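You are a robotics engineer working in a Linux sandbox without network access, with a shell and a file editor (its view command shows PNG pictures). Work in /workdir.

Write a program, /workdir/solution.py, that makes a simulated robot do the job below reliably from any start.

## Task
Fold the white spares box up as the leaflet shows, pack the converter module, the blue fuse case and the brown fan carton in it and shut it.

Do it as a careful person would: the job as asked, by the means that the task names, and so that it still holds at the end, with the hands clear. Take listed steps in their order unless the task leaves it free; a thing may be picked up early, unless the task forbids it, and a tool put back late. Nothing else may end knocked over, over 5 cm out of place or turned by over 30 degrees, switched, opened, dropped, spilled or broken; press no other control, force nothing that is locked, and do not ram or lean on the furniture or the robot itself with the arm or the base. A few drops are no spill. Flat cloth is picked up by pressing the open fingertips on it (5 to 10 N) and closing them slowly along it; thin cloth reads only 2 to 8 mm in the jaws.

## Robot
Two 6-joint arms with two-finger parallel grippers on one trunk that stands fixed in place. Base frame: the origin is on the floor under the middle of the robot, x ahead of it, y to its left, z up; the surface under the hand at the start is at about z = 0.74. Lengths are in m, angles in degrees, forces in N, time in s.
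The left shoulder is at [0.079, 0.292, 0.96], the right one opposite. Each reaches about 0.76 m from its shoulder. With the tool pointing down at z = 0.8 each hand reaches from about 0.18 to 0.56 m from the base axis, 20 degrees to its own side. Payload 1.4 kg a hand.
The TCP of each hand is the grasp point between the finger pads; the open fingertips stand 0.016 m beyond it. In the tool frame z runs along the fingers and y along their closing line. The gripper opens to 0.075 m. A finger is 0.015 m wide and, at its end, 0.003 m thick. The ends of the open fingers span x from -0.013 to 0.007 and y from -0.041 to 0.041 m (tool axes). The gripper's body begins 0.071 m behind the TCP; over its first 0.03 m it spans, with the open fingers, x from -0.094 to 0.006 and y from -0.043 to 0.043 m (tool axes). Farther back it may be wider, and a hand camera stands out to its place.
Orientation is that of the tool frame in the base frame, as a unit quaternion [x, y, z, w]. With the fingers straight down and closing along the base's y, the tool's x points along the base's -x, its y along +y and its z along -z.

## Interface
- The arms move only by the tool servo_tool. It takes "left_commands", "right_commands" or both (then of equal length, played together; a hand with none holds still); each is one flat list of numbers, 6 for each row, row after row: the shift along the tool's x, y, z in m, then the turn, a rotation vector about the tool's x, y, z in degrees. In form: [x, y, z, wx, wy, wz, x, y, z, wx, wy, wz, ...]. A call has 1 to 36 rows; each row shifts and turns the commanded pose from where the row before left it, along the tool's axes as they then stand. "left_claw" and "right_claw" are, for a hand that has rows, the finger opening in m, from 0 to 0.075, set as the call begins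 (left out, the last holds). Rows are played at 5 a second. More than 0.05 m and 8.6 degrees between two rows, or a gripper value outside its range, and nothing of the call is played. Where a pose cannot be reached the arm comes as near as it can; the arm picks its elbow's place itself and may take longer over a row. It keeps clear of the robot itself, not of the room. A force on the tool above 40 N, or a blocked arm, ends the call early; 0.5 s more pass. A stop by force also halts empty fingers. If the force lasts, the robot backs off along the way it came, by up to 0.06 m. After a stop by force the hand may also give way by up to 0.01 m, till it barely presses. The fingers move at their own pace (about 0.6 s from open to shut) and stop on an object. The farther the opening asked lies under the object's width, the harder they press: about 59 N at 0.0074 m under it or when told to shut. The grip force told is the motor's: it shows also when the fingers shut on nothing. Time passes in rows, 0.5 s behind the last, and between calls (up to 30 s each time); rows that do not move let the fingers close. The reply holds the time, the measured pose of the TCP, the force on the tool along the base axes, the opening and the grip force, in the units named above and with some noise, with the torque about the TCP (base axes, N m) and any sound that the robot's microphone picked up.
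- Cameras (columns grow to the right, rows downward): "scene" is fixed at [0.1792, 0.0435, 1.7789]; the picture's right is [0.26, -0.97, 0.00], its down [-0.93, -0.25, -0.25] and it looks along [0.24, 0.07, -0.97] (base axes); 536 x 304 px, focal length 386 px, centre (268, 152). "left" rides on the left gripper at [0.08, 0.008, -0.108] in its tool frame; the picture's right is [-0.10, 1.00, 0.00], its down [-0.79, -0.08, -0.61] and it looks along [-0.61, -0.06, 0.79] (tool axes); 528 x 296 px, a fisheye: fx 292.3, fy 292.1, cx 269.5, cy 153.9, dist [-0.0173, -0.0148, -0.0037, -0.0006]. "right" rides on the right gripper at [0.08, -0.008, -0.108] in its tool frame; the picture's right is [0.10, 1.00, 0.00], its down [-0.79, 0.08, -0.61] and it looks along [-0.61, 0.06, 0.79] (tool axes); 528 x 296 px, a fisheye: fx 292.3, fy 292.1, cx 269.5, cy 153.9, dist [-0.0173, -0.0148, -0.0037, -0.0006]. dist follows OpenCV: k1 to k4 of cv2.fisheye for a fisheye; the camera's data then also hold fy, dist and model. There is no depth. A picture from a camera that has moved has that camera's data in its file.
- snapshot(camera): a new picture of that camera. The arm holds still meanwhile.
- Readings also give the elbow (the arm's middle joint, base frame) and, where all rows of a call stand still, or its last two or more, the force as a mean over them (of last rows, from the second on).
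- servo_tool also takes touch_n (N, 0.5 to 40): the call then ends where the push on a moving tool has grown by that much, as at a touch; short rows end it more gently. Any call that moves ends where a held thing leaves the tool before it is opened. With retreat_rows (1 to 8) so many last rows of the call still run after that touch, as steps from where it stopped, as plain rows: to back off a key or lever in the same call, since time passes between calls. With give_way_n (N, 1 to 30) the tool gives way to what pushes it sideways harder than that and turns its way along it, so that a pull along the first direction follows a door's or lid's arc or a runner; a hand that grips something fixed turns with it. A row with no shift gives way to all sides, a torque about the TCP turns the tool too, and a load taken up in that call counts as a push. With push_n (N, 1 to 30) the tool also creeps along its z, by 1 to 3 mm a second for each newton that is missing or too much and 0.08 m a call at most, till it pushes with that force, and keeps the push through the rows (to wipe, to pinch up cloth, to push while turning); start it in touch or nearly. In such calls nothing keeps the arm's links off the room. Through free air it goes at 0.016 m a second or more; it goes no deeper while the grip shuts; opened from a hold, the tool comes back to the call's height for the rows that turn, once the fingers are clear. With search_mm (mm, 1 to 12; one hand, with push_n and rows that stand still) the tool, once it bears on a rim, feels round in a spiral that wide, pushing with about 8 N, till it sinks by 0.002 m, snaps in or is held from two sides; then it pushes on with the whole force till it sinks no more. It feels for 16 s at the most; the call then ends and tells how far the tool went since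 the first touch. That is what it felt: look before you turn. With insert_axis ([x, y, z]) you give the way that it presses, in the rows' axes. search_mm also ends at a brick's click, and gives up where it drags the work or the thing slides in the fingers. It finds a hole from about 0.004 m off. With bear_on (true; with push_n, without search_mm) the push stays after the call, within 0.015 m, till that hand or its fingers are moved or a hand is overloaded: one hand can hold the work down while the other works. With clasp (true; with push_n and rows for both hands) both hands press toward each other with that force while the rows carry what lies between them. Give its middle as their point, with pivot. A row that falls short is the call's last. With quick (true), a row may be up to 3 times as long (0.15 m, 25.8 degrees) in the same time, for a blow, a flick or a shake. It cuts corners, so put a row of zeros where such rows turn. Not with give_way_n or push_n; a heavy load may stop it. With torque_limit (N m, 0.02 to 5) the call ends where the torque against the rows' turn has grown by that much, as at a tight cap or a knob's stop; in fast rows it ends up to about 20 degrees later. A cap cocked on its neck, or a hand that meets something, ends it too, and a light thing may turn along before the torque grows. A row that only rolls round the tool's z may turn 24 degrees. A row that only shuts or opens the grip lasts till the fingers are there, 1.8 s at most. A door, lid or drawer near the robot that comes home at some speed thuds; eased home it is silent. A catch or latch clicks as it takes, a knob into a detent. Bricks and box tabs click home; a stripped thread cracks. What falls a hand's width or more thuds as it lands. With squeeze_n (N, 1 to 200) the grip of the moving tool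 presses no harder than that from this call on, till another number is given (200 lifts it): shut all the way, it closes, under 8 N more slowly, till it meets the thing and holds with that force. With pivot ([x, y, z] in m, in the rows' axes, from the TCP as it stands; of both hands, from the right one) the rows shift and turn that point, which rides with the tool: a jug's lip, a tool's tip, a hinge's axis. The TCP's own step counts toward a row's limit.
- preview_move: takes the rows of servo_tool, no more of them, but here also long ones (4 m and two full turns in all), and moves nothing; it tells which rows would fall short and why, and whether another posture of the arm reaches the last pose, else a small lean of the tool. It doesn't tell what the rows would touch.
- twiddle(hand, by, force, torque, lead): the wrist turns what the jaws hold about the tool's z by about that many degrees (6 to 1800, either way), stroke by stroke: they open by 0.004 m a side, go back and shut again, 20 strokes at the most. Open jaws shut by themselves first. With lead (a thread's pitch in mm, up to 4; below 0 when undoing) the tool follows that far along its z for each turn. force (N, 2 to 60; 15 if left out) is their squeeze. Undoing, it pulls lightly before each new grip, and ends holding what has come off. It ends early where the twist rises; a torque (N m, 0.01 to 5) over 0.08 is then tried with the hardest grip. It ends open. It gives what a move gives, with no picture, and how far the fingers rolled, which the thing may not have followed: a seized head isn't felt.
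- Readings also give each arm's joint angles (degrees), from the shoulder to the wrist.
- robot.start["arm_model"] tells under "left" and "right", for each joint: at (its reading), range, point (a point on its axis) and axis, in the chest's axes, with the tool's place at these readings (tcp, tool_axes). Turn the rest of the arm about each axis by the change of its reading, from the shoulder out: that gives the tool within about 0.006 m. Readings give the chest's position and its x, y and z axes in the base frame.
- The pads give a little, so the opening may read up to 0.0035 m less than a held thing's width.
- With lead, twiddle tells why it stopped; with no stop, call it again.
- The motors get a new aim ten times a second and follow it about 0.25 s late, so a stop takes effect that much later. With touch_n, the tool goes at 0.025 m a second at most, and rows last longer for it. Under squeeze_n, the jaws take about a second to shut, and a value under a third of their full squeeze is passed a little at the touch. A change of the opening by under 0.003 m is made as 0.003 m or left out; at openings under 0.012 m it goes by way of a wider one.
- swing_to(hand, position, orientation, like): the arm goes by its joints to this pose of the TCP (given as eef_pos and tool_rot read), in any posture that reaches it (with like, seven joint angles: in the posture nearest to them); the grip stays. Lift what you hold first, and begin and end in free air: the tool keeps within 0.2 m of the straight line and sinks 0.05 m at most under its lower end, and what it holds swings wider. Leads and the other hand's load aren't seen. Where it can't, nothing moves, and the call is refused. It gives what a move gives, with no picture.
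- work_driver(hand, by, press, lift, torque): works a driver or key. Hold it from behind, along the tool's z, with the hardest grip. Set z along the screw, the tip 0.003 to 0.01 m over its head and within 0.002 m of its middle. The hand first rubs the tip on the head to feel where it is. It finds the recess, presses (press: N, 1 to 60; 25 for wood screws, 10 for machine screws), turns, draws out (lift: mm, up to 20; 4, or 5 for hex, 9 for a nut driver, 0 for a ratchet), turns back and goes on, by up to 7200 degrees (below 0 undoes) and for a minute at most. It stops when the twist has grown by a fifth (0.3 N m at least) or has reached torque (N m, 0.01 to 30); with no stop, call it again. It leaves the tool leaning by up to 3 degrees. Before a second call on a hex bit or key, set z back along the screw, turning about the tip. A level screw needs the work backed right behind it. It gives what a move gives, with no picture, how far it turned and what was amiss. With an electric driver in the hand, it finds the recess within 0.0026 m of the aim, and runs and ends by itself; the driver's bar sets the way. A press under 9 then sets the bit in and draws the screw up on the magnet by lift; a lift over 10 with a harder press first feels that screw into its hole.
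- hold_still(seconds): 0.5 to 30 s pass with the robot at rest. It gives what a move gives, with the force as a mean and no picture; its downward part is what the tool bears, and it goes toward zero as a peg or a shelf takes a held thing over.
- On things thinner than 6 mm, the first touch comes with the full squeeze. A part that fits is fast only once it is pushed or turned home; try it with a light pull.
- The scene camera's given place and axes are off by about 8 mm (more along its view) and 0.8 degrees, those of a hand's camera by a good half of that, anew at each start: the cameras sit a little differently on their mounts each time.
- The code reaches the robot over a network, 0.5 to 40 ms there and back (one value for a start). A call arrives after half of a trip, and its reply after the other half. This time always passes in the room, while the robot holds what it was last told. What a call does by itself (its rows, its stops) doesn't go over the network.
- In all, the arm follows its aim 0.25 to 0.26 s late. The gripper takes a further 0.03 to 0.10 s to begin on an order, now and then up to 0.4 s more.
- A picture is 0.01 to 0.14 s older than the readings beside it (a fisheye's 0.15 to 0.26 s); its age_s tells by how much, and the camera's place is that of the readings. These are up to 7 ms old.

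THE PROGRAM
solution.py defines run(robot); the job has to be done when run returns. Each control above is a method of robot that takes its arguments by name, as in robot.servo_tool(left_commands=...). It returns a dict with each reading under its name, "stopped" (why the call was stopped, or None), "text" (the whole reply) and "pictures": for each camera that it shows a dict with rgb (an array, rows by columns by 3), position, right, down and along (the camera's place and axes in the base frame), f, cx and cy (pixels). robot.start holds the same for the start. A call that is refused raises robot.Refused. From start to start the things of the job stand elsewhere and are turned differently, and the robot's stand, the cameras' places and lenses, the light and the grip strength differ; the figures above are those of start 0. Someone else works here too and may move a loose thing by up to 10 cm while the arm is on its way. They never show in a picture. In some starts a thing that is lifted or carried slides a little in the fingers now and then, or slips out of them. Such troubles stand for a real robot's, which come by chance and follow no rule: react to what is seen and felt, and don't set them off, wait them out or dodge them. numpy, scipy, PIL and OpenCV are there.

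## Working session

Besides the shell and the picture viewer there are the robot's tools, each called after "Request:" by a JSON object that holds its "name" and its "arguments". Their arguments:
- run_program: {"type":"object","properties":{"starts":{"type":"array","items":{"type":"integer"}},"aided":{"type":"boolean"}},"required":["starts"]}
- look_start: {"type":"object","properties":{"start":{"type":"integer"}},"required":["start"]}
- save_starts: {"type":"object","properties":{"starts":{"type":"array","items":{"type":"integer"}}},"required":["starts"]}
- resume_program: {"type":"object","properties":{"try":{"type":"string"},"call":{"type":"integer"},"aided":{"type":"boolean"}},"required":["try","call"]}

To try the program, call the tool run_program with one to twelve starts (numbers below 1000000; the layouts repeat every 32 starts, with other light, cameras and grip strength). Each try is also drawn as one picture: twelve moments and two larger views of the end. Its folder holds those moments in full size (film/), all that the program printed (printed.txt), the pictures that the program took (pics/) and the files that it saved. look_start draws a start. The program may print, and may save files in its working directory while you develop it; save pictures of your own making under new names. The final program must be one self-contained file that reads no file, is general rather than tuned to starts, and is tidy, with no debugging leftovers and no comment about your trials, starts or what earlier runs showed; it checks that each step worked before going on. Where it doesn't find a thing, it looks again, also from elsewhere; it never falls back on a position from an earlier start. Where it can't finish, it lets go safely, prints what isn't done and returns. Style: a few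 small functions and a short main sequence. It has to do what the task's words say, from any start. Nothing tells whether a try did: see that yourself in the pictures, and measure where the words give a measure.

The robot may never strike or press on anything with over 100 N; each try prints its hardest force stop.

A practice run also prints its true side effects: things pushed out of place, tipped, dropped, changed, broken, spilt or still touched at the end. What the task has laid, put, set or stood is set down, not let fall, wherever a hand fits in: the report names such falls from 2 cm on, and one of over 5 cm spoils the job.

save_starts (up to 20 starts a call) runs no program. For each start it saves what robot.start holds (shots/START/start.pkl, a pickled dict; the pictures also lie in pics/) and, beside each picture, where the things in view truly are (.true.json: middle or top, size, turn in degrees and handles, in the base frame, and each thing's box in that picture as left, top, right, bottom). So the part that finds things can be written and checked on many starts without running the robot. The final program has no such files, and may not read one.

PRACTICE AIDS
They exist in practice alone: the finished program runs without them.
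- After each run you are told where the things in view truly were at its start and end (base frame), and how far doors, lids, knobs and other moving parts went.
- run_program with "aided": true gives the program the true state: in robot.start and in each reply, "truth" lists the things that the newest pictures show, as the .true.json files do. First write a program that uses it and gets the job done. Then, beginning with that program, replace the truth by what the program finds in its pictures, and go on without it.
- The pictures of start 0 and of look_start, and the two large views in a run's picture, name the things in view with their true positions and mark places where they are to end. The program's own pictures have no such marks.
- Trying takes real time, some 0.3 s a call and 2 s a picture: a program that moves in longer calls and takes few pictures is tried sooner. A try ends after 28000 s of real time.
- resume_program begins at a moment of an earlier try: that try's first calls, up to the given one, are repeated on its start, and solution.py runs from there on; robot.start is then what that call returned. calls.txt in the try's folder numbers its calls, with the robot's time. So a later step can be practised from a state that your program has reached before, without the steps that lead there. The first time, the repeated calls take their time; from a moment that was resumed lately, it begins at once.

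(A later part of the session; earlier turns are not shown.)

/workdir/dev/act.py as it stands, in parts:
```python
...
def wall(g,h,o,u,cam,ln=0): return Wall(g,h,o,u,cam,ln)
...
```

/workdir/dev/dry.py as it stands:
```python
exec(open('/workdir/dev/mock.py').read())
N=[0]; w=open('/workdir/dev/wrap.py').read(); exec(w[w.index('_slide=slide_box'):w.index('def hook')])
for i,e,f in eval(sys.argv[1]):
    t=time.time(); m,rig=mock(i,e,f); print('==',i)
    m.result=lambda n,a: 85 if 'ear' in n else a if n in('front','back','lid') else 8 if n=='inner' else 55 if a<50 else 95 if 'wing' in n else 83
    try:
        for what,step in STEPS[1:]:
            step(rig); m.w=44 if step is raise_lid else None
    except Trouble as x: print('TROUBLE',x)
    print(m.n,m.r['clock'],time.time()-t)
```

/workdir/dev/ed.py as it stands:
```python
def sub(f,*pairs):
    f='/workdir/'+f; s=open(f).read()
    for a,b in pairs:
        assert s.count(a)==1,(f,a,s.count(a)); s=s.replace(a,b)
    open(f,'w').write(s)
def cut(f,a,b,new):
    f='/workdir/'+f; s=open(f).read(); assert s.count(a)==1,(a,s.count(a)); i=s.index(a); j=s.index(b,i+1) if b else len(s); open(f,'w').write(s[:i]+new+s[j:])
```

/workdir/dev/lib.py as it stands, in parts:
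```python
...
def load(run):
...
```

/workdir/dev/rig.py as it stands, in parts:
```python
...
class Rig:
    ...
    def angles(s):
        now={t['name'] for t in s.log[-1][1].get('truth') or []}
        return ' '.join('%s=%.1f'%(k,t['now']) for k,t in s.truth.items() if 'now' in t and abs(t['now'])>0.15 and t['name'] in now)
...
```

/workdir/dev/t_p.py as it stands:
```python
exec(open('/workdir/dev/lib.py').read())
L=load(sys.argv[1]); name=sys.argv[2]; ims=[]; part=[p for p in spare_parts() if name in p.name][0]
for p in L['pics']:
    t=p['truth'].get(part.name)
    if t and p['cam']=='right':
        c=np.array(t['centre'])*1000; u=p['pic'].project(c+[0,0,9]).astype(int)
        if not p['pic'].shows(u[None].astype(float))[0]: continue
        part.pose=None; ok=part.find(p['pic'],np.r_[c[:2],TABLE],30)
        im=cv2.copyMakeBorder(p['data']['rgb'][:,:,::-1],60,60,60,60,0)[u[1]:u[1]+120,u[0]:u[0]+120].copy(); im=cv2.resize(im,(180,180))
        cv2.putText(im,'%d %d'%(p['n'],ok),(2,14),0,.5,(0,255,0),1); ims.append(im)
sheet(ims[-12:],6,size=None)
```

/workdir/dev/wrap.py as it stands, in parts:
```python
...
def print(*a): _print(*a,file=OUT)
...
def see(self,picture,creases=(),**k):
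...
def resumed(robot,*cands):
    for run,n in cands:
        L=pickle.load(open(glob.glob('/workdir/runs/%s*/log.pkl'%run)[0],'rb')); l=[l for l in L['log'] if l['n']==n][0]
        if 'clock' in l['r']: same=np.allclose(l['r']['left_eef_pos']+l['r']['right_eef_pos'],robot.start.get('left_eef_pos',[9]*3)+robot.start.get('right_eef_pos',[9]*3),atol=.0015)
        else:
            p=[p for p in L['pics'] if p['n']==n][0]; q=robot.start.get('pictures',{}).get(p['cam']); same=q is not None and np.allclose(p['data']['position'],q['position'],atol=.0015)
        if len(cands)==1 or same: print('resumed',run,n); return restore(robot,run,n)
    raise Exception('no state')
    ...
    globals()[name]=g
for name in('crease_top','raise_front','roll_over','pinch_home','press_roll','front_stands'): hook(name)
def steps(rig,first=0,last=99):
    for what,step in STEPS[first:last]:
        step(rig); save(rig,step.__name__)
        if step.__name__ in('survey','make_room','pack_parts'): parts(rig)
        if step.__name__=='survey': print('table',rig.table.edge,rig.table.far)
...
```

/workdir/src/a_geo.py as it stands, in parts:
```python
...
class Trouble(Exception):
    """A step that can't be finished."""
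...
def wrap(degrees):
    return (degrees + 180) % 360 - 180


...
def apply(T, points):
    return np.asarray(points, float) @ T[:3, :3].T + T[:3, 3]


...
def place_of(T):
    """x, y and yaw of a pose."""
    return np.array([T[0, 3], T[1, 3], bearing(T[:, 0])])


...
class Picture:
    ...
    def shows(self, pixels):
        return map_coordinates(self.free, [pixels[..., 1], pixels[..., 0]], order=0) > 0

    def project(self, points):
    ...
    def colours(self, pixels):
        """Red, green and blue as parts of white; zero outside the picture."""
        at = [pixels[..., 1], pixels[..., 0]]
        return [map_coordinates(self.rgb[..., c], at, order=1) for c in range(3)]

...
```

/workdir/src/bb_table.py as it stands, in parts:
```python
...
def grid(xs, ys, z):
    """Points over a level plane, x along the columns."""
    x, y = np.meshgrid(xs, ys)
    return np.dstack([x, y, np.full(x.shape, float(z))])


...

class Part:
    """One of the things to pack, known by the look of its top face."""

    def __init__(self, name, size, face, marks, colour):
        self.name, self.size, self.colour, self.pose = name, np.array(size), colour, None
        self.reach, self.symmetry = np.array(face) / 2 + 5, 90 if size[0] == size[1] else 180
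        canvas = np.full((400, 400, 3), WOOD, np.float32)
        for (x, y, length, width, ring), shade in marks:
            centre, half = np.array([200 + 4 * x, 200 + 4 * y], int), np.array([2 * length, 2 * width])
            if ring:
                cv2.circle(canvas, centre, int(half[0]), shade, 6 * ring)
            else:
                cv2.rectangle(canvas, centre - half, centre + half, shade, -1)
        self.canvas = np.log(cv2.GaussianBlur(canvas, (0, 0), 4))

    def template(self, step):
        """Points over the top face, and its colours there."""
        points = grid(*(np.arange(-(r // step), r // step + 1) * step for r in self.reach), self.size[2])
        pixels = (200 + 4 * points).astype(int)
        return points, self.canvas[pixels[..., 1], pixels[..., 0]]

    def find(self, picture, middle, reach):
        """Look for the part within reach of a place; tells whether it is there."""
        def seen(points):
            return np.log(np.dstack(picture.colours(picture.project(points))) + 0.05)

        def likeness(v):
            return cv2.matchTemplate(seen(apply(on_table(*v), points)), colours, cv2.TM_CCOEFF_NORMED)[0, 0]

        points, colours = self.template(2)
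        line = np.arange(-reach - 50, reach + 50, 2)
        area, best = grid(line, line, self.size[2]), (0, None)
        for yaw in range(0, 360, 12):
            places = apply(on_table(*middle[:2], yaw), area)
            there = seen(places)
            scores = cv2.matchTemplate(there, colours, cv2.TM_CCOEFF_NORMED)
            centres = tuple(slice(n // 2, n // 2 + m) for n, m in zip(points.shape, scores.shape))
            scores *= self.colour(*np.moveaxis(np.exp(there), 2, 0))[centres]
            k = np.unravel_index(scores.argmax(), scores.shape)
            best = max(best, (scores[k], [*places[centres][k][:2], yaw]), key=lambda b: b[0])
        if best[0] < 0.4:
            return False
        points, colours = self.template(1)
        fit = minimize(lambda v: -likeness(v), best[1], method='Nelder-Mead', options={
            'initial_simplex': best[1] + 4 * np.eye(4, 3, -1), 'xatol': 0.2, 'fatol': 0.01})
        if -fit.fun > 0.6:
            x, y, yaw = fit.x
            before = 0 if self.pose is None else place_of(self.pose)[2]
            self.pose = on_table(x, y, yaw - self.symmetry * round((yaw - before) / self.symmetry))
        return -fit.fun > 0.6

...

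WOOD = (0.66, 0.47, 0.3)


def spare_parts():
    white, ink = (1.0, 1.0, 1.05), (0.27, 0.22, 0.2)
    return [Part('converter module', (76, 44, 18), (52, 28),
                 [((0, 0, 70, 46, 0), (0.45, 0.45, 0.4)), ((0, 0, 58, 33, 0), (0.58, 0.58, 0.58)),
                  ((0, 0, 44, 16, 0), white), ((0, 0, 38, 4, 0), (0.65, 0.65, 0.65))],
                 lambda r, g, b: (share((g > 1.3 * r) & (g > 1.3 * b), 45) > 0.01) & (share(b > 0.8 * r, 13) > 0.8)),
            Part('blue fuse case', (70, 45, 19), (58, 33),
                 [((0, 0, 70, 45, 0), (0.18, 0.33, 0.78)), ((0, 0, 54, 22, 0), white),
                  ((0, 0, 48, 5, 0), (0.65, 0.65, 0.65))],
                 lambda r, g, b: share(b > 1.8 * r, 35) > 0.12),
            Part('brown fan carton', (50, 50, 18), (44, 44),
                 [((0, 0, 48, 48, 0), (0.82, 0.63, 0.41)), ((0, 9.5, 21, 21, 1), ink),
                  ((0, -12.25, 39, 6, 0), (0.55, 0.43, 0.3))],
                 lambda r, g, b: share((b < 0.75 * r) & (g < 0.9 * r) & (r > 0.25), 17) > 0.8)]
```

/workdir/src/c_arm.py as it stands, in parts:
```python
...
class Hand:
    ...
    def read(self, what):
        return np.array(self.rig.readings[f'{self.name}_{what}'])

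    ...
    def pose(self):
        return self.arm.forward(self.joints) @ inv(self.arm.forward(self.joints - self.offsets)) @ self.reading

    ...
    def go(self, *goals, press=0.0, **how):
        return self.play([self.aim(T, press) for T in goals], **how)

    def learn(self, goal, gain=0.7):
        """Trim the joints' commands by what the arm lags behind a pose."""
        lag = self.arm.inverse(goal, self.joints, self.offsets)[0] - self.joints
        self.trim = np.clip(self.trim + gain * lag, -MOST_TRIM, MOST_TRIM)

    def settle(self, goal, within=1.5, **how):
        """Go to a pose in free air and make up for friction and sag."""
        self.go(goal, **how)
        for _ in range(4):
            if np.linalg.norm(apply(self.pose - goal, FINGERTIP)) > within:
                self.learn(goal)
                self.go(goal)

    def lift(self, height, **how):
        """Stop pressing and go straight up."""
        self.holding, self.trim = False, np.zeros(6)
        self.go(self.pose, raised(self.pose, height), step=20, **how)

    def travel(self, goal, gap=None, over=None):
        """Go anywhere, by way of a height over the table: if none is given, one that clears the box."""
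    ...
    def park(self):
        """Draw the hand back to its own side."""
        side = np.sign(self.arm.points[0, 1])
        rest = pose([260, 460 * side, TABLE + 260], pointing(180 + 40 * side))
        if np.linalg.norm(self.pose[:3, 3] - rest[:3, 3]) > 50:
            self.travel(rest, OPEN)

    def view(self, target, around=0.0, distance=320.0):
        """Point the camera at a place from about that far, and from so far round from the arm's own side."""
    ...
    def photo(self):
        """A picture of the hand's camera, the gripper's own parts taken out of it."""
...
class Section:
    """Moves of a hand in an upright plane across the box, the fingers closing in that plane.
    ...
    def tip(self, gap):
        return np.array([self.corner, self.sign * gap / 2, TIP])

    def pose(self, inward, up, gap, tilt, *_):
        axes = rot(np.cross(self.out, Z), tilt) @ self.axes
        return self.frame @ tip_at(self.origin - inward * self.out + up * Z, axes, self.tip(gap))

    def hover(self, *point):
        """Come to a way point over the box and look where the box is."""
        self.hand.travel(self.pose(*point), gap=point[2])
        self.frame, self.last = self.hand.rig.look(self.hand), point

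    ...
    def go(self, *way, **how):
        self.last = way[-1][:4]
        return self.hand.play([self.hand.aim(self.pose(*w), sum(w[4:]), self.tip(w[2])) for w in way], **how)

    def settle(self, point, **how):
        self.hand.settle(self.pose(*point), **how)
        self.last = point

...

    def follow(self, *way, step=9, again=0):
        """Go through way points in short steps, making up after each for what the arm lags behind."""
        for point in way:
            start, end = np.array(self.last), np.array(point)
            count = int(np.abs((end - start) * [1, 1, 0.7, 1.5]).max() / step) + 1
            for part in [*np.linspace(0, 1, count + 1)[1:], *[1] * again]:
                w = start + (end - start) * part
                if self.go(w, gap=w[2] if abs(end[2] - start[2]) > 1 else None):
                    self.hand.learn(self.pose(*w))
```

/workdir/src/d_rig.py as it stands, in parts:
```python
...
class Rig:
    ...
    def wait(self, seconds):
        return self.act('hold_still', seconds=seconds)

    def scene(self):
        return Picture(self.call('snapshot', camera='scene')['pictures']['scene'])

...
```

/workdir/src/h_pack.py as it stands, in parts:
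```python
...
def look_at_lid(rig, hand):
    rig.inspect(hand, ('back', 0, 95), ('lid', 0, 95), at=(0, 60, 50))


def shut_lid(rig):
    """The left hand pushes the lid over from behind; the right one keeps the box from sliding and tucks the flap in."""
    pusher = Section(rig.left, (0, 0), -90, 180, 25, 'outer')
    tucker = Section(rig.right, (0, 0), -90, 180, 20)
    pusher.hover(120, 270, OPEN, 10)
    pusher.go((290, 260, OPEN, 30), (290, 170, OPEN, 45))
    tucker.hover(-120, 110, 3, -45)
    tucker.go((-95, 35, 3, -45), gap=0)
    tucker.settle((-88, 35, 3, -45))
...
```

View /workdir/v/m.png

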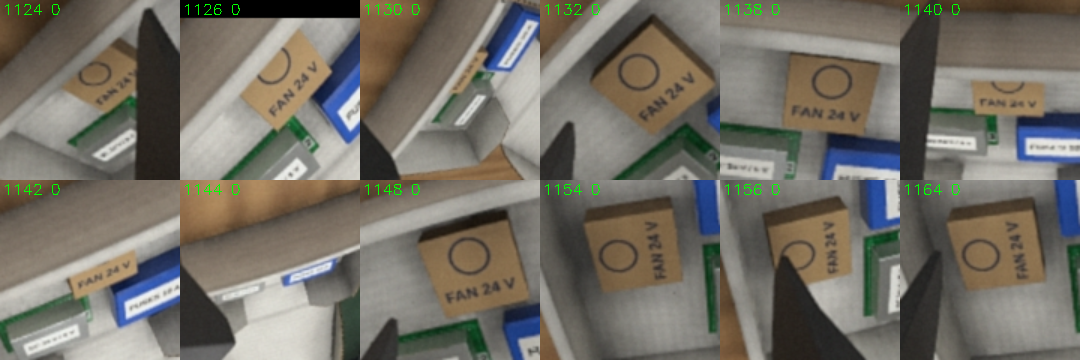

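```bash
cd /workdir; python3 - <<'E'
exec(open('dev/ed.py').read())
cut('src/bb_table.py',"class Part:","        def seen(points):",
'''class Part:
    """One of the things to pack, known by the look of its top face."""

    def __init__(self, name, size, face, marks, colour):
        self.name, self.size, self.marks, self.colour, self.pose = name, np.array(size), marks, colour, None
        self.reach, self.symmetry = np.array(face) / 2 + 5, 90 if size[0] == size[1] else 180

    def template(self, step, boxed):
        """Points over the top face and its colours there, on the table or on the box's floor."""
        canvas = np.full((400, 400, 3), SHADED_CARD if boxed else WOOD, np.float32)
        for (x, y, length, width, ring), shade in self.marks:
            centre, half = np.array([200 + 4 * x, 200 + 4 * y], int), np.array([2 * length, 2 * width])
            if ring:
                cv2.circle(canvas, centre, int(half[0]), shade, 6 * ring)
            else:
                cv2.rectangle(canvas, centre - half, centre + half, shade, -1)
        points = grid(*(np.arange(-(r // step), r // step + 1) * step for r in self.reach), self.size[2] + CARD * boxed)
        pixels = (200 + 4 * points).astype(int)
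        return points, np.log(cv2.GaussianBlur(canvas, (0, 0), 4))[pixels[..., 1], pixels[..., 0]]

    def find(self, picture, middle, reach, boxed=False):
        """Look for the part within reach of a place; tells whether it is there."""
''')
sub('src/bb_table.py',("self.template(2)","self.template(2, boxed)"),("self.template(1)","self.template(1, boxed)"),
("grid(line, line, self.size[2])","grid(line, line, points[0, 0, 2])"),
("WOOD = (0.66, 0.47, 0.3)\n\n\n",""),("class Part:","WOOD, SHADED_CARD = (0.66, 0.47, 0.3), (0.62, 0.62, 0.6)\n\n\nclass Part:"))
E
sed -i 's/np.r_\[c\[:2\],TABLE\],30)/np.r_[c[:2],TABLE],30,c[2]>751)/; s/%(p\[.n.\],ok)/%(p["n"],ok)+(" %.0f"%np.linalg.norm(part.pose[:2,3]-c[:2]) if ok else "")/' dev/t_p.py; for k in carton blue conv; do python3 dev/t_p.py 090 $k; cp v/m.png /tmp/$k.png; done; python3 -c "
import cv2,numpy as np
cv2.imwrite('/workdir/v/m.png',cv2.resize(np.vstack([cv2.imread('/tmp/%s.png'%k) for k in ('carton','blue','conv')]),None,fx=.8,fy=.8))"
```

```text
(no output)
```

View /workdir/v/m.png

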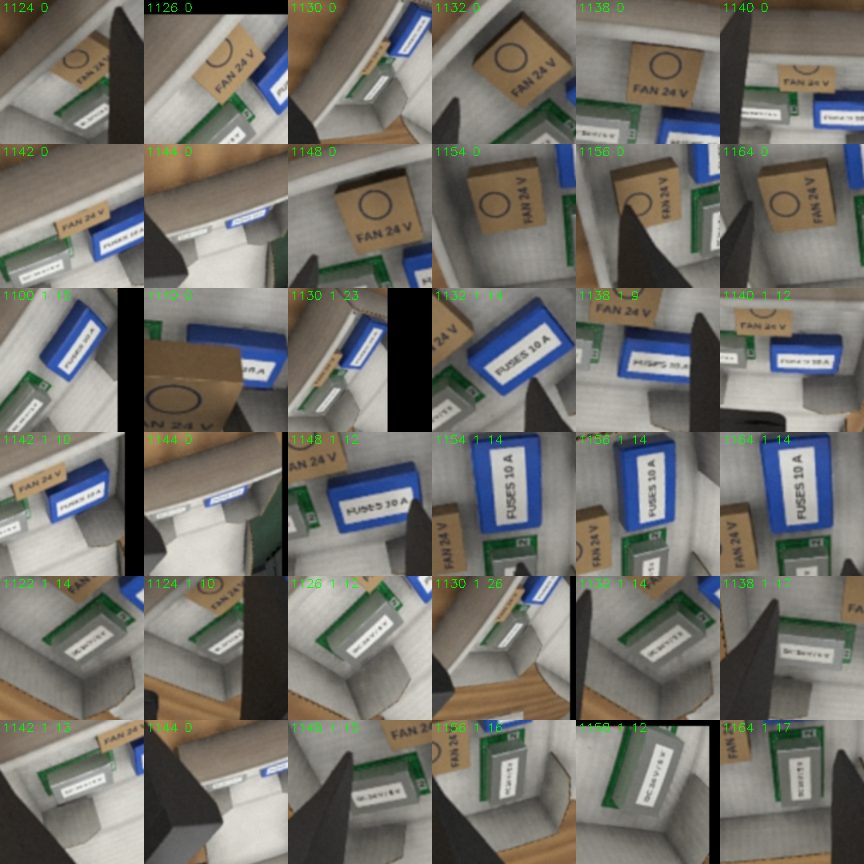

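```bash
cd /workdir; cat > /tmp/a.py <<'E'
exec(open('/workdir/dev/lib.py').read())
L=load('090'); P={p['n']:p for p in L['pics']}; part=spare_parts()[2]; np.set_printoptions(precision=2)
_m=minimize
def minimize(f,x,**k): r=_m(f,x,**k); print('  fit',np.round(x),round(-f(x),2),r.x,round(-r.fun,2)); return r
for n in (1100,1132,1138,1148,1154,1164):
    p=P[n]; c=np.array(p['truth'][part.name]['centre'])*1000; pic=p['pic']
    r,g,b=pic.colours(pic.project(grid(np.arange(-10,10,2)+c[0]-10,np.arange(-10,10,2)+c[1]+5,761)))
    print(n,np.median(r),np.median(g),np.median(b),pic.white)
    for boxed in(0,1): part.pose=None; print(' ',boxed,part.find(pic,c,30,boxed))
E
python3 /tmp/a.py
```

```text
1100 0.60675657 0.5027219 0.37126774 [220.5 219.5 212. ]
  fit [ 483. -164.   84.] 0.77 [ 483.61 -163.58   82.13] 0.81
  0 True
  fit [ 479. -205.  180.] 0.39 [ 480.29 -205.1   173.68] 0.42
  1 False
1132 0.60123205 0.49457216 0.3722452 [220.5 219.5 212. ]
  fit [412.  -8. 180.] 0.47 [410.86  -8.8  181.21] 0.54
  0 False
  1 False
1138 0.58975315 0.48616752 0.36993557 [220.5 219.5 212. ]
  0 False
  fit [412. -12. 180.] 0.47 [411.47 -12.55 183.07] 0.52
  1 False
1148 0.60417795 0.49565402 0.37190765 [220.5 219.5 212. ]
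  fit [412.  -8. 180.] 0.43 [411.34  -8.91 180.08] 0.49
  0 False
  1 False
1154 0.556515 0.45433408 0.33691266 [220.5 219.5 212. ]
  fit [412. -10. 180.] 0.52 [411.2  -10.48 182.47] 0.56
  0 False
  fit [410. -10. 180.] 0.46 [410.73  -9.88 179.06] 0.48
  1 False
1164 0.6208776 0.51161456 0.38179147 [220.5 219.5 212. ]
  fit [412. -10. 180.] 0.52 [410.96  -9.19 182.68] 0.6
  0 False
  fit [410.  -8. 180.] 0.38 [410.76  -8.49 178.67] 0.41
  1 False
```

```bash
cd /workdir; python3 - <<'E'
exec(open('dev/ed.py').read())
cut('src/bb_table.py',"WOOD, SHADED_CARD","        def seen(points):",
'''class Part:
    """One of the things to pack, known by the look of its top face."""

    def __init__(self, name, size, face, marks, colour):
        self.name, self.size, self.colour, self.pose = name, np.array(size), colour, None
        self.reach, self.symmetry = np.array(face) / 2, 90 if size[0] == size[1] else 180
        canvas = np.ones((400, 400, 3), np.float32)
        for (x, y, length, width, ring), shade in marks:
            centre, half = np.array([200 + 4 * x, 200 + 4 * y], int), np.array([2 * length, 2 * width])
            if ring:
                cv2.circle(canvas, centre, int(half[0]), shade, 6 * ring)
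            else:
                cv2.rectangle(canvas, centre - half, centre + half, shade, -1)
        self.canvas = np.log(cv2.GaussianBlur(canvas, (0, 0), 4))

    def template(self, step):
        """Points over the top face, and its colours there."""
        points = grid(*(np.arange(-(r // step), r // step + 1) * step for r in self.reach), self.size[2])
        pixels = (200 + 4 * points).astype(int)
        return points, self.canvas[pixels[..., 1], pixels[..., 0]]

    def find(self, picture, middle, reach):
        """Look for the part within reach of a place; tells whether it is there."""
''')
sub('src/bb_table.py',("self.template(2, boxed)","self.template(2)"),("self.template(1, boxed)","self.template(1)"),
("grid(line, line, points[0, 0, 2])","grid(line, line, self.size[2])"),("(52, 28),","(62, 38),"),("(58, 33),\n","(68, 43),\n"),("(44, 44),","(44, 44),"),("(0, 0, 48, 48, 0)","(0, 0, 52, 52, 0)"))
E
sed -i 's/,30,c\[2\]>751)/,30)/' dev/t_p.py
cat > /tmp/a.py <<'E'
exec(open('/workdir/dev/lib.py').read())
part=spare_parts()[2]; np.set_printoptions(precision=2)
_m=minimize; S=[0]
def minimize(f,x,**k): r=_m(f,x,**k); S[0]=-r.fun; return r
for run in sys.argv[1].split(','):
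  L=load(run); o=[]; fp=[]
  for p in L['pics']:
    t=p['truth'].get(part.name)
    if not t or p['cam']!='right' or p['white'] is None: continue
    c=np.array(t['centre'])*1000; pic=p['pic']
    if not pic.shows(pic.project(c+[[25,25,9],[-25,25,9],[25,-25,9],[-25,-25,9]])).all() or np.linalg.norm(pic.camera[:3,3]-c)>400: continue
    S[0]=0; part.pose=None; ok=part.find(pic,c,200); o.append('%d:%.2f'%(p['n'],S[0])+('(%.0f,%.0f)'%(np.linalg.norm(part.pose[:2,3]-c[:2]),(place_of(part.pose)[2]-t['yaw']+45)%90-45) if ok else ''))
    u=pic.project(c+[0,0,9]).astype(int); u2=pic.project(c+[60,0,9]); R=int(np.linalg.norm(u2-u)*.8); m=np.zeros(pic.rgb.shape[:2],np.uint8); cv2.circle(m,u,R,1,-1); pic.rgb[m>0]=np.median(pic.rgb[m>0],axis=0)
    S[0]=0; part.find(pic,c,260); fp.append(S[0])
  print(run,*o,'fp',np.sort(fp)[-3:])
E
(python3 /tmp/a.py 090,083_start18,083_start6 > /tmp/o1 2>&1 &) ; python3 /tmp/a.py 083_start0,083_start28,083_start7; sleep 15; cat /tmp/o1
```

```text
083_start0 26:0.87(24,-2) 1092:0.81(26,-1) 1096:0.80(26,-2) 1100:0.79(26,-2) 1104:0.79(26,-2) 1111:0.00 1129:0.43 1136:0.43 1154:0.85(24,-2) 1156:0.76(24,-2) fp [0.44 0.44 0.47]
083_start28 22:0.84(20,-2) 24:0.84(18,-1) 26:0.88(21,-1) 63:0.84(19,-1) 65:0.88(17,-1) 75:0.81(16,-2) 84:0.81(17,-1) 1179:0.64(19,-2) 1188:0.46 1212:0.00 fp [0.44 0.46 0.46]
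083_start7 21:0.47 23:0.81(13,-2) 25:0.80(16,-1) 85:0.80(13,-2) 87:0.77(13,-2) 95:0.80(10,-1) 105:0.79(13,-1) fp [0.43 0.44 0.44]
090 606:0.89(13,-0) 1053:0.80(14,-1) 1055:0.82(8,-1) 1063:0.88(12,-1) 1080:0.86(12,-1) 1089:0.88(12,-1) 1097:0.88(11,-0) 1098:0.87(11,-1) 1100:0.82(13,-0) 1102:0.73(14,-1) 1122:0.67(11,-2) 1132:0.75(11,-1) 1138:0.77(11,-0) 1140:0.00 1142:0.00 1148:0.80(12,-0) 1154:0.84(11,-1) 1164:0.85(11,-0) fp [0.48 0.51 0.51]
083_start18 24:0.78(13,2) 26:0.83(16,-1) 91:0.79(15,-1) 1089:0.79(14,-1) 1091:0.81(8,-1) 1099:0.89(12,-1) 1117:0.86(13,-1) 1124:0.88(11,0) 1136:0.83(14,0) 1138:0.75(14,-1) 1154:0.67(12,-1) fp [0.41 0.43 0.44]
083_start6 24:0.78(8,-0) 89:0.73(11,0) 98:0.77(11,1) 111:0.70(11,-0) fp [0.   0.45 0.48]
```

```bash
cd /workdir; python3 - <<'E'
exec(open('dev/ed.py').read())
s=open('src/h_pack.py').read(); s=s[:s.index("def shut_lid(rig):")]+'''def swing_lid_over(pusher, tucker):
    """One hand pushes the lid over from behind while the other keeps the box from sliding."""
    pusher.hover(120, 270, OPEN, 10)
    pusher.go((290, 260, OPEN, 30))
    tucker.hover(-120, 110, 3, -45)
    pusher.hand.travel(pusher.pose(290, 170, OPEN, 45))
    tucker.go((-95, 35, 3, -45), gap=0)
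    tucker.settle((-88, 35, 3, -45))
    tucker.go((-85, 35, 3, -45))
    pusher.go((235, 115, OPEN, 45))
    pusher.follow(*[(y, z, OPEN, 45) for y, z in ((150, 110), (100, 110), (62, 100), (45, 88), (36, 80))], step=20)
    pusher.hand.rig.wait(10)
    tucker.go((-130, 45, 3, -40), (-135, 88, 3, -14))


def bend_flap(pusher, tucker):
    """Push the flap's edge far under the lid, so that it hangs more steeply."""
    pusher.follow((34, 77, OPEN, 45), again=2)
    tucker.follow(*[(y, z, 3, -14) for y, z in ((-110, 90), (-95, 82), (-80, 71), (-68, 63), (-56, 63))], again=1)
    pusher.hand.rig.wait(20)
    tucker.follow((-80, 72, 3, -14), (-110, 90, 3, -25))


def tuck_flap(pusher, tucker):
    """Guide the flap in behind the front wall and press the lid home."""
    tucker.follow((-105, 108, 3, -30))
    pusher.follow((34, 75, OPEN, 45), again=3)
    tucker.follow(*[(y, z, 3, -30) for y, z in ((-82, 93), (-70, 87), (-61, 83), (-63, 72), (-65, 61))], again=1)
    pusher.follow((34, 66, OPEN, 45), again=2)
    tucker.go((-90, 70, 3, -30), (-130, 100, 3, -20))
    pusher.follow((34, 60, OPEN, 45), (34, 55, OPEN, 45), again=2)
    pusher.hand.rig.wait(30)
    pusher.go((50, 80, OPEN, 45), (80, 150, OPEN, 45))


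def shut_lid(rig):
    for attempt in range(4):
        hands = Section(rig.left, (0, 0), -90, 180, 25, 'outer'), Section(rig.right, (0, 0), -90, 180, 20)
        swing_lid_over(*hands)
        if attempt:
            bend_flap(*hands)
        tuck_flap(*hands)
        rig.angles.update(back=88.0, lid=90.0, flap=88.0)
        look_at_lid(rig, rig.right)
        if rig.angles['back'] + rig.angles['lid'] > 172:
            return
    raise Trouble("the lid doesn't stay shut")
'''
open('src/h_pack.py','w').write(s)
sub('dev/wrap.py',("'press_roll','front_stands')","'press_roll','front_stands','swing_lid_over','tuck_flap')"))
E
python3 dev/dry.py '[(18,265,750)]' | grep -v "slide\|turn" | tail; cat > solution.py <<'E'
exec(open('/workdir/dev/wrap.py').read())
def main(robot):
    rig=resumed(robot,('090_start18',1051)); VERB[0]=1; steps(rig,7)
E
```

```text
== 18
647 1699.3000000000002 6.395294666290283
```

Request:
{"name": "resume_program", "arguments": {"try": "090_start18", "call": 1051, "aided": true}}

```text
start 18: the program ran to its end; ended at 2947 s after 448 calls; force stops 1, the hardest at 40 N; side effects: none; picture: runs/091_start18/film.png
truly, at the start (base frame, m): white spares box middle [0.455, 0.14, 0.741], turned -30.0 degrees; converter module middle [0.678, 0.03, 0.749], turned -93.0 degrees; white spares box inside top [0.456, 0.141, 0.743], turned -30.0 degrees; blue fuse case middle [0.359, -0.141, 0.749], turned -110.0 degrees; brown fan carton middle [0.497, -0.165, 0.749], turned 82.0 degrees; white spares box inner wall middle [0.371, -0.005, 0.741], turned to -0.0 degrees (shut 90.0, open 0.0); white spares box left front ear middle [0.291, 0.111, 0.741], turned to -0.0 degrees (shut 90.0, open 0.0); white spares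 box left side middle [0.344, 0.204, 0.741], turned to 0.0 degrees (shut 90.0, open 0.0); white spares box wall top middle [0.386, 0.02, 0.741], turned to -0.0 degrees (shut 90.0, open 0.0); white spares box front wall middle [0.401, 0.046, 0.741], turned to -0.0 degrees (shut 90.0, open 0.0); white spares box left back ear middle [0.398, 0.297, 0.741], turned to 0.0 degrees (shut 90.0, open 0.0); white spares box right front ear middle [0.512, -0.017, 0.741], turned to -0.0 degrees (shut 90.0, open 0.0); white spares box back wall middle [0.509, 0.234, 0.741], turned to -0.0 degrees (shut 90.0, open 0.0); white spares box left lid wing middle [0.461, 0.384, 0.741], turned to 0.0 degrees (shut 90.0, open 0.0); white spares box right side middle [0.566, 0.076, 0.741], turned to 0.0 degrees (shut 90.0, open 0.0); white spares box lid middle [0.561, 0.323, 0.741], turned to 0.0 degrees (shut 90.0, open 0.0)
truly, at the end (base frame, m): white spares box middle [0.48, -0.072, 0.741], turned 9.0 degrees; converter module middle [0.534, -0.033, 0.752], turned -172.0 degrees; white spares box inside top [0.479, -0.07, 0.743], turned 9.0 degrees; blue fuse case middle [0.426, -0.05, 0.752], turned -168.0 degrees; brown fan carton middle [0.49, -0.114, 0.752], turned -166.0 degrees; white spares box left lid wing middle [0.372, -0.01, 0.855], turned to 91.7 degrees (shut 90.0, open 0.0); white spares box left side middle [0.379, -0.089, 0.768], turned to 89.2 degrees (shut 90.0, open 0.0); white spares box left front ear middle [0.421, -0.161, 0.768], turned to 89.6 degrees (shut 90.0, open 0.0); white spares box lid flap middle [0.466, 0.008, 0.953], turned to -7.8 degrees (shut 90.0, open 0.0); white spares box left back ear middle [0.395, -0.005, 0.768], turned to 86.4 degrees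 (shut 90.0, open 0.0); white spares box lid middle [0.463, 0.026, 0.856], turned to 53.6 degrees (shut 90.0, open 0.0); white spares box wall top middle [0.492, -0.15, 0.795], turned to 87.6 degrees (shut 90.0, open 0.0); white spares box inner wall middle [0.492, -0.146, 0.769], turned to 91.7 degrees (shut 90.0, open 0.0); white spares box front wall middle [0.493, -0.153, 0.768], turned to 89.5 degrees (shut 90.0, open 0.0); white spares box back wall middle [0.464, 0.026, 0.762], turned to 49.0 degrees (shut 90.0, open 0.0); white spares box right lid wing middle [0.562, 0.022, 0.855], turned to 90.8 degrees (shut 90.0, open 0.0)
truly, parts that move: white spares box inner wall turns from 90 (shut) to 0 (open) degrees: -0 at the start, -0 to 109 on the way, 91.7 at the end; white spares box left front ear turns from 90 (shut) to 0 (open) degrees: -0 at the start, -0 to 110.1 on the way, 89.6 at the end; white spares box left side turns from 90 (shut) to 0 (open) degrees: 0 at the start, 0 to 91.7 on the way, 89.2 at the end; white spares box wall top turns from 90 (shut) to 0 (open) degrees: -0 at the start, -0 to 94.5 on the way, 87.6 at the end; white spares box front wall turns from 90 (shut) to 0 (open) degrees: -0 at the start, -0 to 90.5 on the way, 89.5 at the end; white spares box left back ear turns from 90 (shut) to 0 (open) degrees: 0 at the start, 0 to 100.5 on the way, 86.4 at the end; white spares box right front ear turns from 90 (shut) to 0 (open) degrees: -0 at the start, -0 to 108.7 on the way, 89.6 at the end; white spares box back wall turns from 90 (shut) to 0 (open) degrees: -0 at the start, -1.4 to 90.5 on the way, 49 at the end
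```

```bash
cd /workdir; cat runs/091*/out.txt | cut -c1-200
```

```text
resumed 090_start18 1051
1065 r see [(123, 0.99)] [412  22   0] e[-12   6   1   0] 
1075 r see [(162, 0.91)] [412  21   0] e[-12   5  -1   0] 
1086 r see [(173, 0.88)] [412  21   1] e[-12   5   1   1] 
1096 r see [(131, 0.93)] [414  21   1] e[-10   5  -1   1] 
1107 r see [(63, 0.94)] [412  21   1] e[-12   5   0   1] 
1121 r see [(232, 0.98)] [411  20   1] e[-13   4  -1   1] 
## 1121 pack_parts t=2339 real 686 iw 94 wt 86 fw 90 efR 90 efL 90 ebL 84 wL 96 sL 89 sR 89 lid 8 bw 28 fl 63 ebR 85 wR 93
converter [461.  54.   1.]/[470.  48. 180.] blue [373.  51.   1.]/[ 383.   46. -179.] brown [412.  -9.   0.]/[ 423.  -15. -179.]
1123 l see [(131, 0.92)] [419  18   2] e[-5  2  2  2] 
1126 r see [(96, 0.98)] [413  19   0] e[-11   3  -4   0] 
## 1146 swing_lid_over t=2378 real 716 iw 94 wt 86 fw 90 efR 90 efL 90 ebL 90 wL 96 sL 89 sR 89 lid 58 bw 90 fl 70 ebR 90 wR 93
## 1183 tuck_flap t=2435 real 764 iw 94 wt 86 fw 90 efR 90 efL 90 ebL 87 wL 96 sL 89 sR 89 lid 54 bw 58 fl 64 ebR 87 wR 93
1186 r see [(182, 0.8)] [405  20   2] e[-10   6  -3   0] bw 18/51 lid 90/50 fl 88/64
1188 l MISS [(32, 0.47), (74, 0.68), (51, 0.57)] [405  20   2] e[-10   6  -3   0] bw 18/51 lid 90/50 fl 88/64
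1191 l MISS [(35, 0.48), (73, 0.74), (73, 0.74)] [405  20   2] e[-10   6  -3   0] bw 18/51 lid 90/50 fl 88/64
1193 l see [(70, 0.97)] [414 -17   3] e[ -3 -31   0   1] bw 17/51 lid 89/50 fl 88/64
1195 l MISS [(46, 0.55), (38, 0.59), (28, 0.42)] [414 -17   3] e[ -3 -31   0   1] bw 17/51 lid 89/50 fl 88/64
1198 r MISS [(30, 0.27), (54, 0.47), (53, 0.47)] [414 -17   3] e[ -3 -31   0   1] lid 89/50 fl 88/64
1201 r see [(191, 0.96)] [405  19   2] e[-10   6  -5   0] bw 20/51 lid 90/50 fl 88/64
1203 r MISS [(94, 0.6), (92, 0.59), (38, 0.29)] [405  19   2] e[-10   6  -5   0] lid 90/50 fl 88/64
## 1223 swing_lid_over t=2510 real 818 iw 94 wt 85 fw 90 efR 90 efL 90 ebL 89 wL 95 sL 89 sR 89 lid 65 bw 88 fl 64 ebR 89 wR 93
## 1286 tuck_flap t=2607 real 895 iw 90 wt 89 fw 90 efR 90 efL 90 ebL 89 wL 93 sL 89 sR 89 lid 82 bw 87 fl 4 ebR 89 wR 93
1289 r see [(154, 0.86)] [380  38   8] e[-11   8  -4   1] bw 77/83 lid 69/61 fl 88/-15
1291 l see [(65, 0.77)] [395  11   8] e[  2 -20   4   1] fl 88/-15
1293 l see [(56, 0.8)] [384  30   7] e[-7  0  0  0] fl 88/-15
1295 STOP stopped in row 5 (right hand): the held thing left the tool ['hover:758', 'travel:673', 'play:633']
1300 r MISS [(11, 0.21), (22, 0.37), (6, 0.17)] [384  30   7] e[-70 132   0  -4] bw 76/59 fl 88/23
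1305 r MISS [(11, 0.15), (12, 0.28), (179, 0.74)] [384  30   7] e[-71 131   0  -4] bw 76/52 lid 66/56 fl 88/9
1307 r see [(212, 0.94)] [464 -72  12] e[-12  16  11   1] bw 63/52 lid 65/56 fl 88/9
1309 r MISS [(41, 0.46), (61, 0.53), (4, 0.09)] [464 -72  12] e[-12  16  11   1] lid 65/56 fl 88/9
## 1332 swing_lid_over t=2678 real 964 iw 91 wt 88 fw 90 efR 90 efL 90 ebL 87 wL 93 sL 89 sR 89 lid 55 bw 51 fl 9 ebR 87 wR 92
## 1395 tuck_flap t=2774 real 1011 iw 91 wt 88 fw 90 efR 90 efL 90 ebL 87 wL 93 sL 89 sR 89 lid 55 bw 51 fl 9 ebR 87 wR 92
1398 r see [(230, 0.81)] [473 -75  12] e[-5  6 -6  1] bw 15/46 lid 88/52 fl 88/8
1400 l MISS [(45, 0.63), (50, 0.66), (41, 0.51)] [473 -75  12] e[-5  6 -6  1] bw 15/46 lid 88/52 fl 88/8
1403 l see [(88, 0.81)] [ 478 -104   12] e[ -5 -23   5   1] bw 18/46 lid 88/52 fl 88/8
1405 l see [(82, 0.85)] [491 -86  13] e[10 -8 -8  2] bw 19/46 lid 77/52 fl 83/8
1408 r MISS [(63, 0.65), (64, 0.65), (62, 0.62)] [491 -86  13] e[10 -8 -8  2] lid 77/52 fl 83/8
1411 r see [(214, 0.91)] [473 -75  12] e[-5  6 -8  1] bw 25/46 lid 77/52 fl 83/8
1413 r MISS [(79, 0.65), (81, 0.65), (77, 0.64)] [473 -75  12] e[-5  6 -8  1] lid 77/52 fl 83/8
## 1433 swing_lid_over t=2844 real 1068 iw 92 wt 88 fw 90 efR 90 efL 90 ebL 90 wL 92 sL 89 sR 89 lid 78 bw 89 fl -5 ebR 90 wR 92
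## 1496 tuck_flap t=2941 real 1147 iw 92 wt 88 fw 90 efR 90 efL 90 ebL 88 wL 92 sL 89 sR 89 lid 56 bw 71 fl -8 ebR 88 wR 91
1499 r see [(220, 0.85)] [473 -68  10] e[-6  5 -6  1] bw 20/49 lid 88/54 fl 88/-8
TROUBLE the lid doesn't stay shut
```

View /workdir/runs/091_start18/film.png

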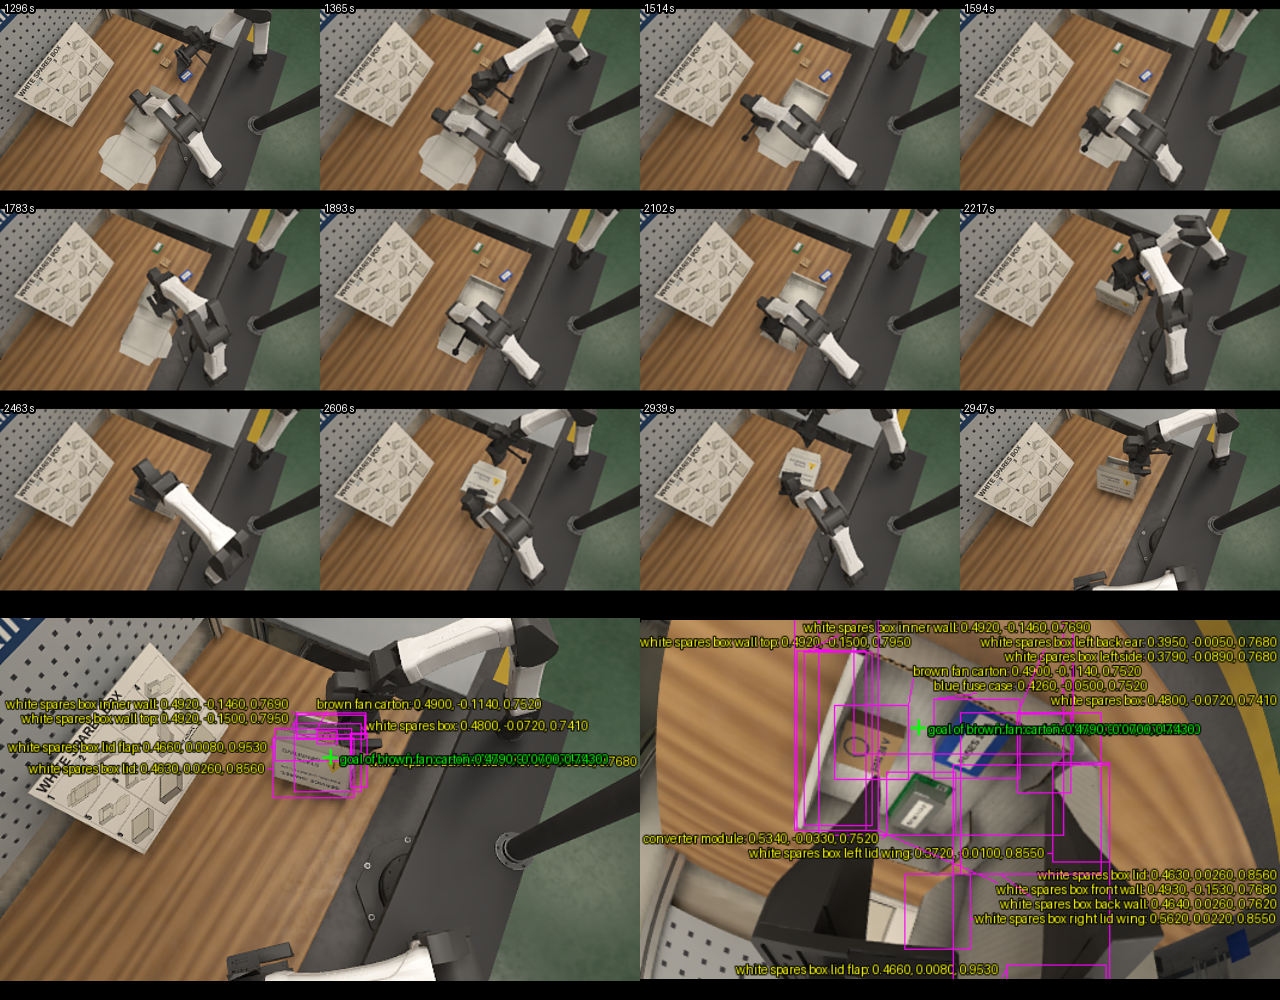

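```bash
cd /workdir; cat dev/lg.py; python3 dev/lg.py 091 1130 1183 l "bw lid fl" | awk 'NR%2==1'
```

```text
"""lg.py run first last hand [keys]: fingertips in the believed box frame"""
exec(open('/workdir/dev/lib.py').read())
run,a,b,h=sys.argv[1],int(sys.argv[2]),int(sys.argv[3]),sys.argv[4]; keys=sys.argv[5:]; k=int(h=='r'); nm=('left','right')[k]
for l in pickle.load(open(glob.glob('/workdir/runs/%s*/log.pkl'%run)[0],'rb'))['log']:
    if a<=l['n']<=b and 'clock' in l['r']:
        r=l['r']; g=1000*r[nm+'_finger_gap']; T=inv(l['frame'])@l['poses'][k]; t=apply(T,[[0,g/2,TIP],[0,-g/2,TIP]]); c=apply(inv(l['frame'])@l['cmds'][k],[0,0,0])-apply(inv(l['frame'])@pose(1000*np.array(r[nm+'_eef_pos'])),[0,0,0])
        i=lambda v:' '.join('%d'%round(x) for x in v)
        print(l['n'],[f for f in l['by'] if f not in('call','play','go','<module>','wait','act')][-1][:6],'[%s|%s]'%(i(t[0]),i(t[1])),'g%.0f f%.0f'%(g,r[nm+'_grasp_force']),'z(%s)'%i(T[:2,2]*57.3),'F(%s)'%i(r[nm+'_force']),'lag%.0f'%np.linalg.norm(c),' '.join('%s%.0f'%(x,l['ang'][x]) for x in keys if x in l['ang']),'STOP' if r.get('stopped') else '')
1130 settle [5 344 127|7 290 179] g75 f0 z(24 -36) F(1 0 1) lag2  
1132 swing_ [9 290 73|10 237 126] g75 f0 z(25 -36) F(0 1 1) lag4  
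1134 follow [9 256 68|10 203 121] g75 f0 z(25 -36) F(2 1 -1) lag2  
1136 follow [8 220 66|10 167 119] g75 f0 z(25 -36) F(2 2 0) lag1  
1138 follow [11 188 65|12 135 118] g75 f0 z(25 -36) F(1 1 0) lag3  
1140 follow [12 154 67|13 101 120] g75 f0 z(25 -36) F(1 1 1) lag6  
1142 follow [9 118 53|11 65 106] g75 f0 z(25 -36) F(0 2 2) lag6  
1144 follow [11 92 34|13 39 87] g75 f0 z(24 -36) F(-2 4 2) lag9  
1146 swing_ [11 88 35|12 36 88] g75 f0 z(24 -37) F(0 2 3) lag6  
1148 follow [11 88 35|12 35 89] g75 f0 z(25 -37) F(-1 2 2) lag6  
1150 follow [11 88 35|12 35 89] g75 f0 z(25 -37) F(-1 1 2) lag6  
1152 follow [14 82 34|15 30 88] g75 f0 z(25 -37) F(1 0 2) lag13  
1154 follow [14 83 33|14 31 87] g75 f0 z(25 -37) F(3 -1 3) lag22  
1156 follow [14 84 33|14 32 87] g75 f0 z(25 -37) F(1 0 2) lag21  
1158 follow [14 84 33|14 32 86] g75 f0 z(25 -37) F(0 0 3) lag21  
1160 follow [14 84 33|14 32 86] g75 f0 z(25 -37) F(1 0 2) lag21  
1162 follow [14 84 33|14 32 86] g75 f0 z(25 -37) F(-1 0 3) lag20  
1164 follow [14 85 33|14 32 86] g75 f0 z(25 -37) F(1 -1 3) lag20  
1166 follow [14 85 32|14 32 86] g75 f0 z(25 -37) F(1 0 2) lag20  
1168 follow [14 85 33|14 32 86] g75 f0 z(25 -37) F(1 0 2) lag20  
1170 follow [14 85 33|14 32 86] g75 f0 z(25 -37) F(1 0 2) lag20  
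1172 follow [14 83 30|14 32 84] g75 f0 z(25 -38) F(-3 2 7) lag34  
1174 follow [13 83 27|14 31 82] g75 f0 z(25 -37) F(2 1 7) lag45  
1176 follow [12 89 14|14 36 66] g75 f0 z(25 -36) F(0 0 6) lag42  
1178 follow [13 88 13|14 35 66] g75 f0 z(25 -36) F(3 0 4) lag42  
1180 follow [14 87 12|15 34 65] g75 f0 z(25 -36) F(-1 0 5) lag46  
1182 tuck_f [13 86 11|14 33 65] g75 f0 z(25 -36) F(0 -1 7) lag48  
```

```bash
cd /workdir; python3 - <<'E'
exec(open('dev/ed.py').read())
s=open('src/h_pack.py').read(); s=s[:s.index("def swing_lid_over(")]+'''def swing_lid_over(pusher, backstop):
    """One hand pushes the lid over from behind while the other keeps the box from sliding."""
    pusher.hover(120, 270, OPEN, 10)
    pusher.go((290, 260, OPEN, 30))
    backstop.hover(-120, 110, 3, -45)
    pusher.hand.travel(pusher.pose(290, 170, OPEN, 45))
    backstop.go((-95, 35, 3, -45), gap=0)
    backstop.settle((-88, 35, 3, -45))
    backstop.go((-85, 35, 3, -45))
    pusher.settle((235, 115, OPEN, 45))
    pusher.follow(*[(y, z, OPEN, 45) for y, z in ((150, 110), (100, 110), (62, 100), (45, 90))], step=20)
    pusher.follow((34, 83, OPEN, 45), again=3)
    pusher.hand.rig.wait(10)
    backstop.go((-135, 45, 3, -40), (-150, 110, 3, -20))


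def tuck_flap(cut):
    """With one finger on the lid, bend the flap under with the other and lower it behind the front wall."""
    cut.go((-150, 175, OPEN, 0), gap=OPEN)
    cut.settle((-95, 165, OPEN, 0))
    cut.follow((-95, 120, OPEN, 0), step=15)
    cut.follow((-95, 98, OPEN, 0), again=3)
    cut.follow((-80, 97, 60, 0), (-70, 96, 50, -2), (-60, 95, 40, -3), step=5, again=3)
    cut.follow((-61, 82, 40, -9), (-63, 68, 41, -14), again=4)


def press_lid(cut):
    """Let go of the flap and press the lid home."""
    cut.follow((-92, 62, 72, -14), (-100, 76, OPEN, 0))
    cut.hand.trim = np.zeros(6)
    cut.go((-105, 57, OPEN, 0, 14), step=4)
    cut.hand.rig.wait(30)


def shut_lid(rig):
    for _ in range(1):
        pusher, backstop = Section(rig.left, (0, 0), -90, 180, 25, 'outer'), Section(rig.right, (0, 0), -90, 180, 20)
        swing_lid_over(pusher, backstop)
        tucker = Section(rig.right, (0, 0), -90, 180, 20, 'outer')
        tuck_flap(tucker)
        press_lid(tucker)
        rig.left.trim = np.zeros(6)
        pusher.go((60, 90, OPEN, 45), (90, 150, OPEN, 45))
        rig.right.lift(70)
        rig.angles.update(back=88.0, lid=90.0, flap=88.0)
        look_at_lid(rig, rig.right)
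        if rig.angles['back'] + rig.angles['lid'] > 172:
            return
    raise Trouble("the lid doesn't stay shut")
'''
open('src/h_pack.py','w').write(s)
sub('dev/wrap.py',("'tuck_flap')","'tuck_flap','press_lid')"))
cut('src/c_arm.py',"    def follow(self",None,'''    def follow(self, *way, step=9, again=0):
        """Go through way points in short steps, making up after each for what the arm lags behind.

        A way point that is missed is tried again up to so many times.
        """
        for point in way:
            start, end = np.array(self.last), np.array(point)
            count = int(np.abs((end - start) * [1, 1, 0.7, 1.5]).max() / step) + 1
            for part in [*np.linspace(0, 1, count + 1)[1:], *[1] * again]:
                w = start + (end - start) * part
                if self.go(w, gap=w[2] if abs(end[2] - start[2]) > 1 else None):
                    self.hand.learn(self.pose(*w))
                if part == 1 and np.linalg.norm(apply(self.hand.pose - self.pose(*w), self.tip(w[2]))) < 1.5:
                    break
''') if 0 else None
sub('src/c_arm.py',("""making up after each for what the arm lags behind.\"\"\"
""","""making up after each for what the arm lags behind.

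        A way point that is missed is tried again up to so many times.
        \"\"\"
"""),("""                    self.hand.learn(self.pose(*w))
""","""                    self.hand.learn(self.pose(*w))
                if part == 1 and np.linalg.norm(apply(self.hand.pose - self.pose(*w), self.tip(w[2]))) < 1.5:
                    break
"""))
E
python3 dev/dry.py '[(18,265,750)]' | grep -v "slide\|turn" | tail; cat > solution.py <<'E'
exec(open('/workdir/dev/wrap.py').read())
def main(robot):
    rig=resumed(robot,('091_start18',1121)); VERB[0]=1
    try: steps(rig,8)
    except Trouble as t: print(t)
    for a,d in((0,310),(-60,340),(60,340),(0,420)):
        if rig.right.view(apply(rig.frame,(0,0,50)),a,d): rig.see(rig.right.photo())
    rig.right.park(); rig.scene()
E
```

```text
== 18
632 1689.6 6.9459052085876465
```

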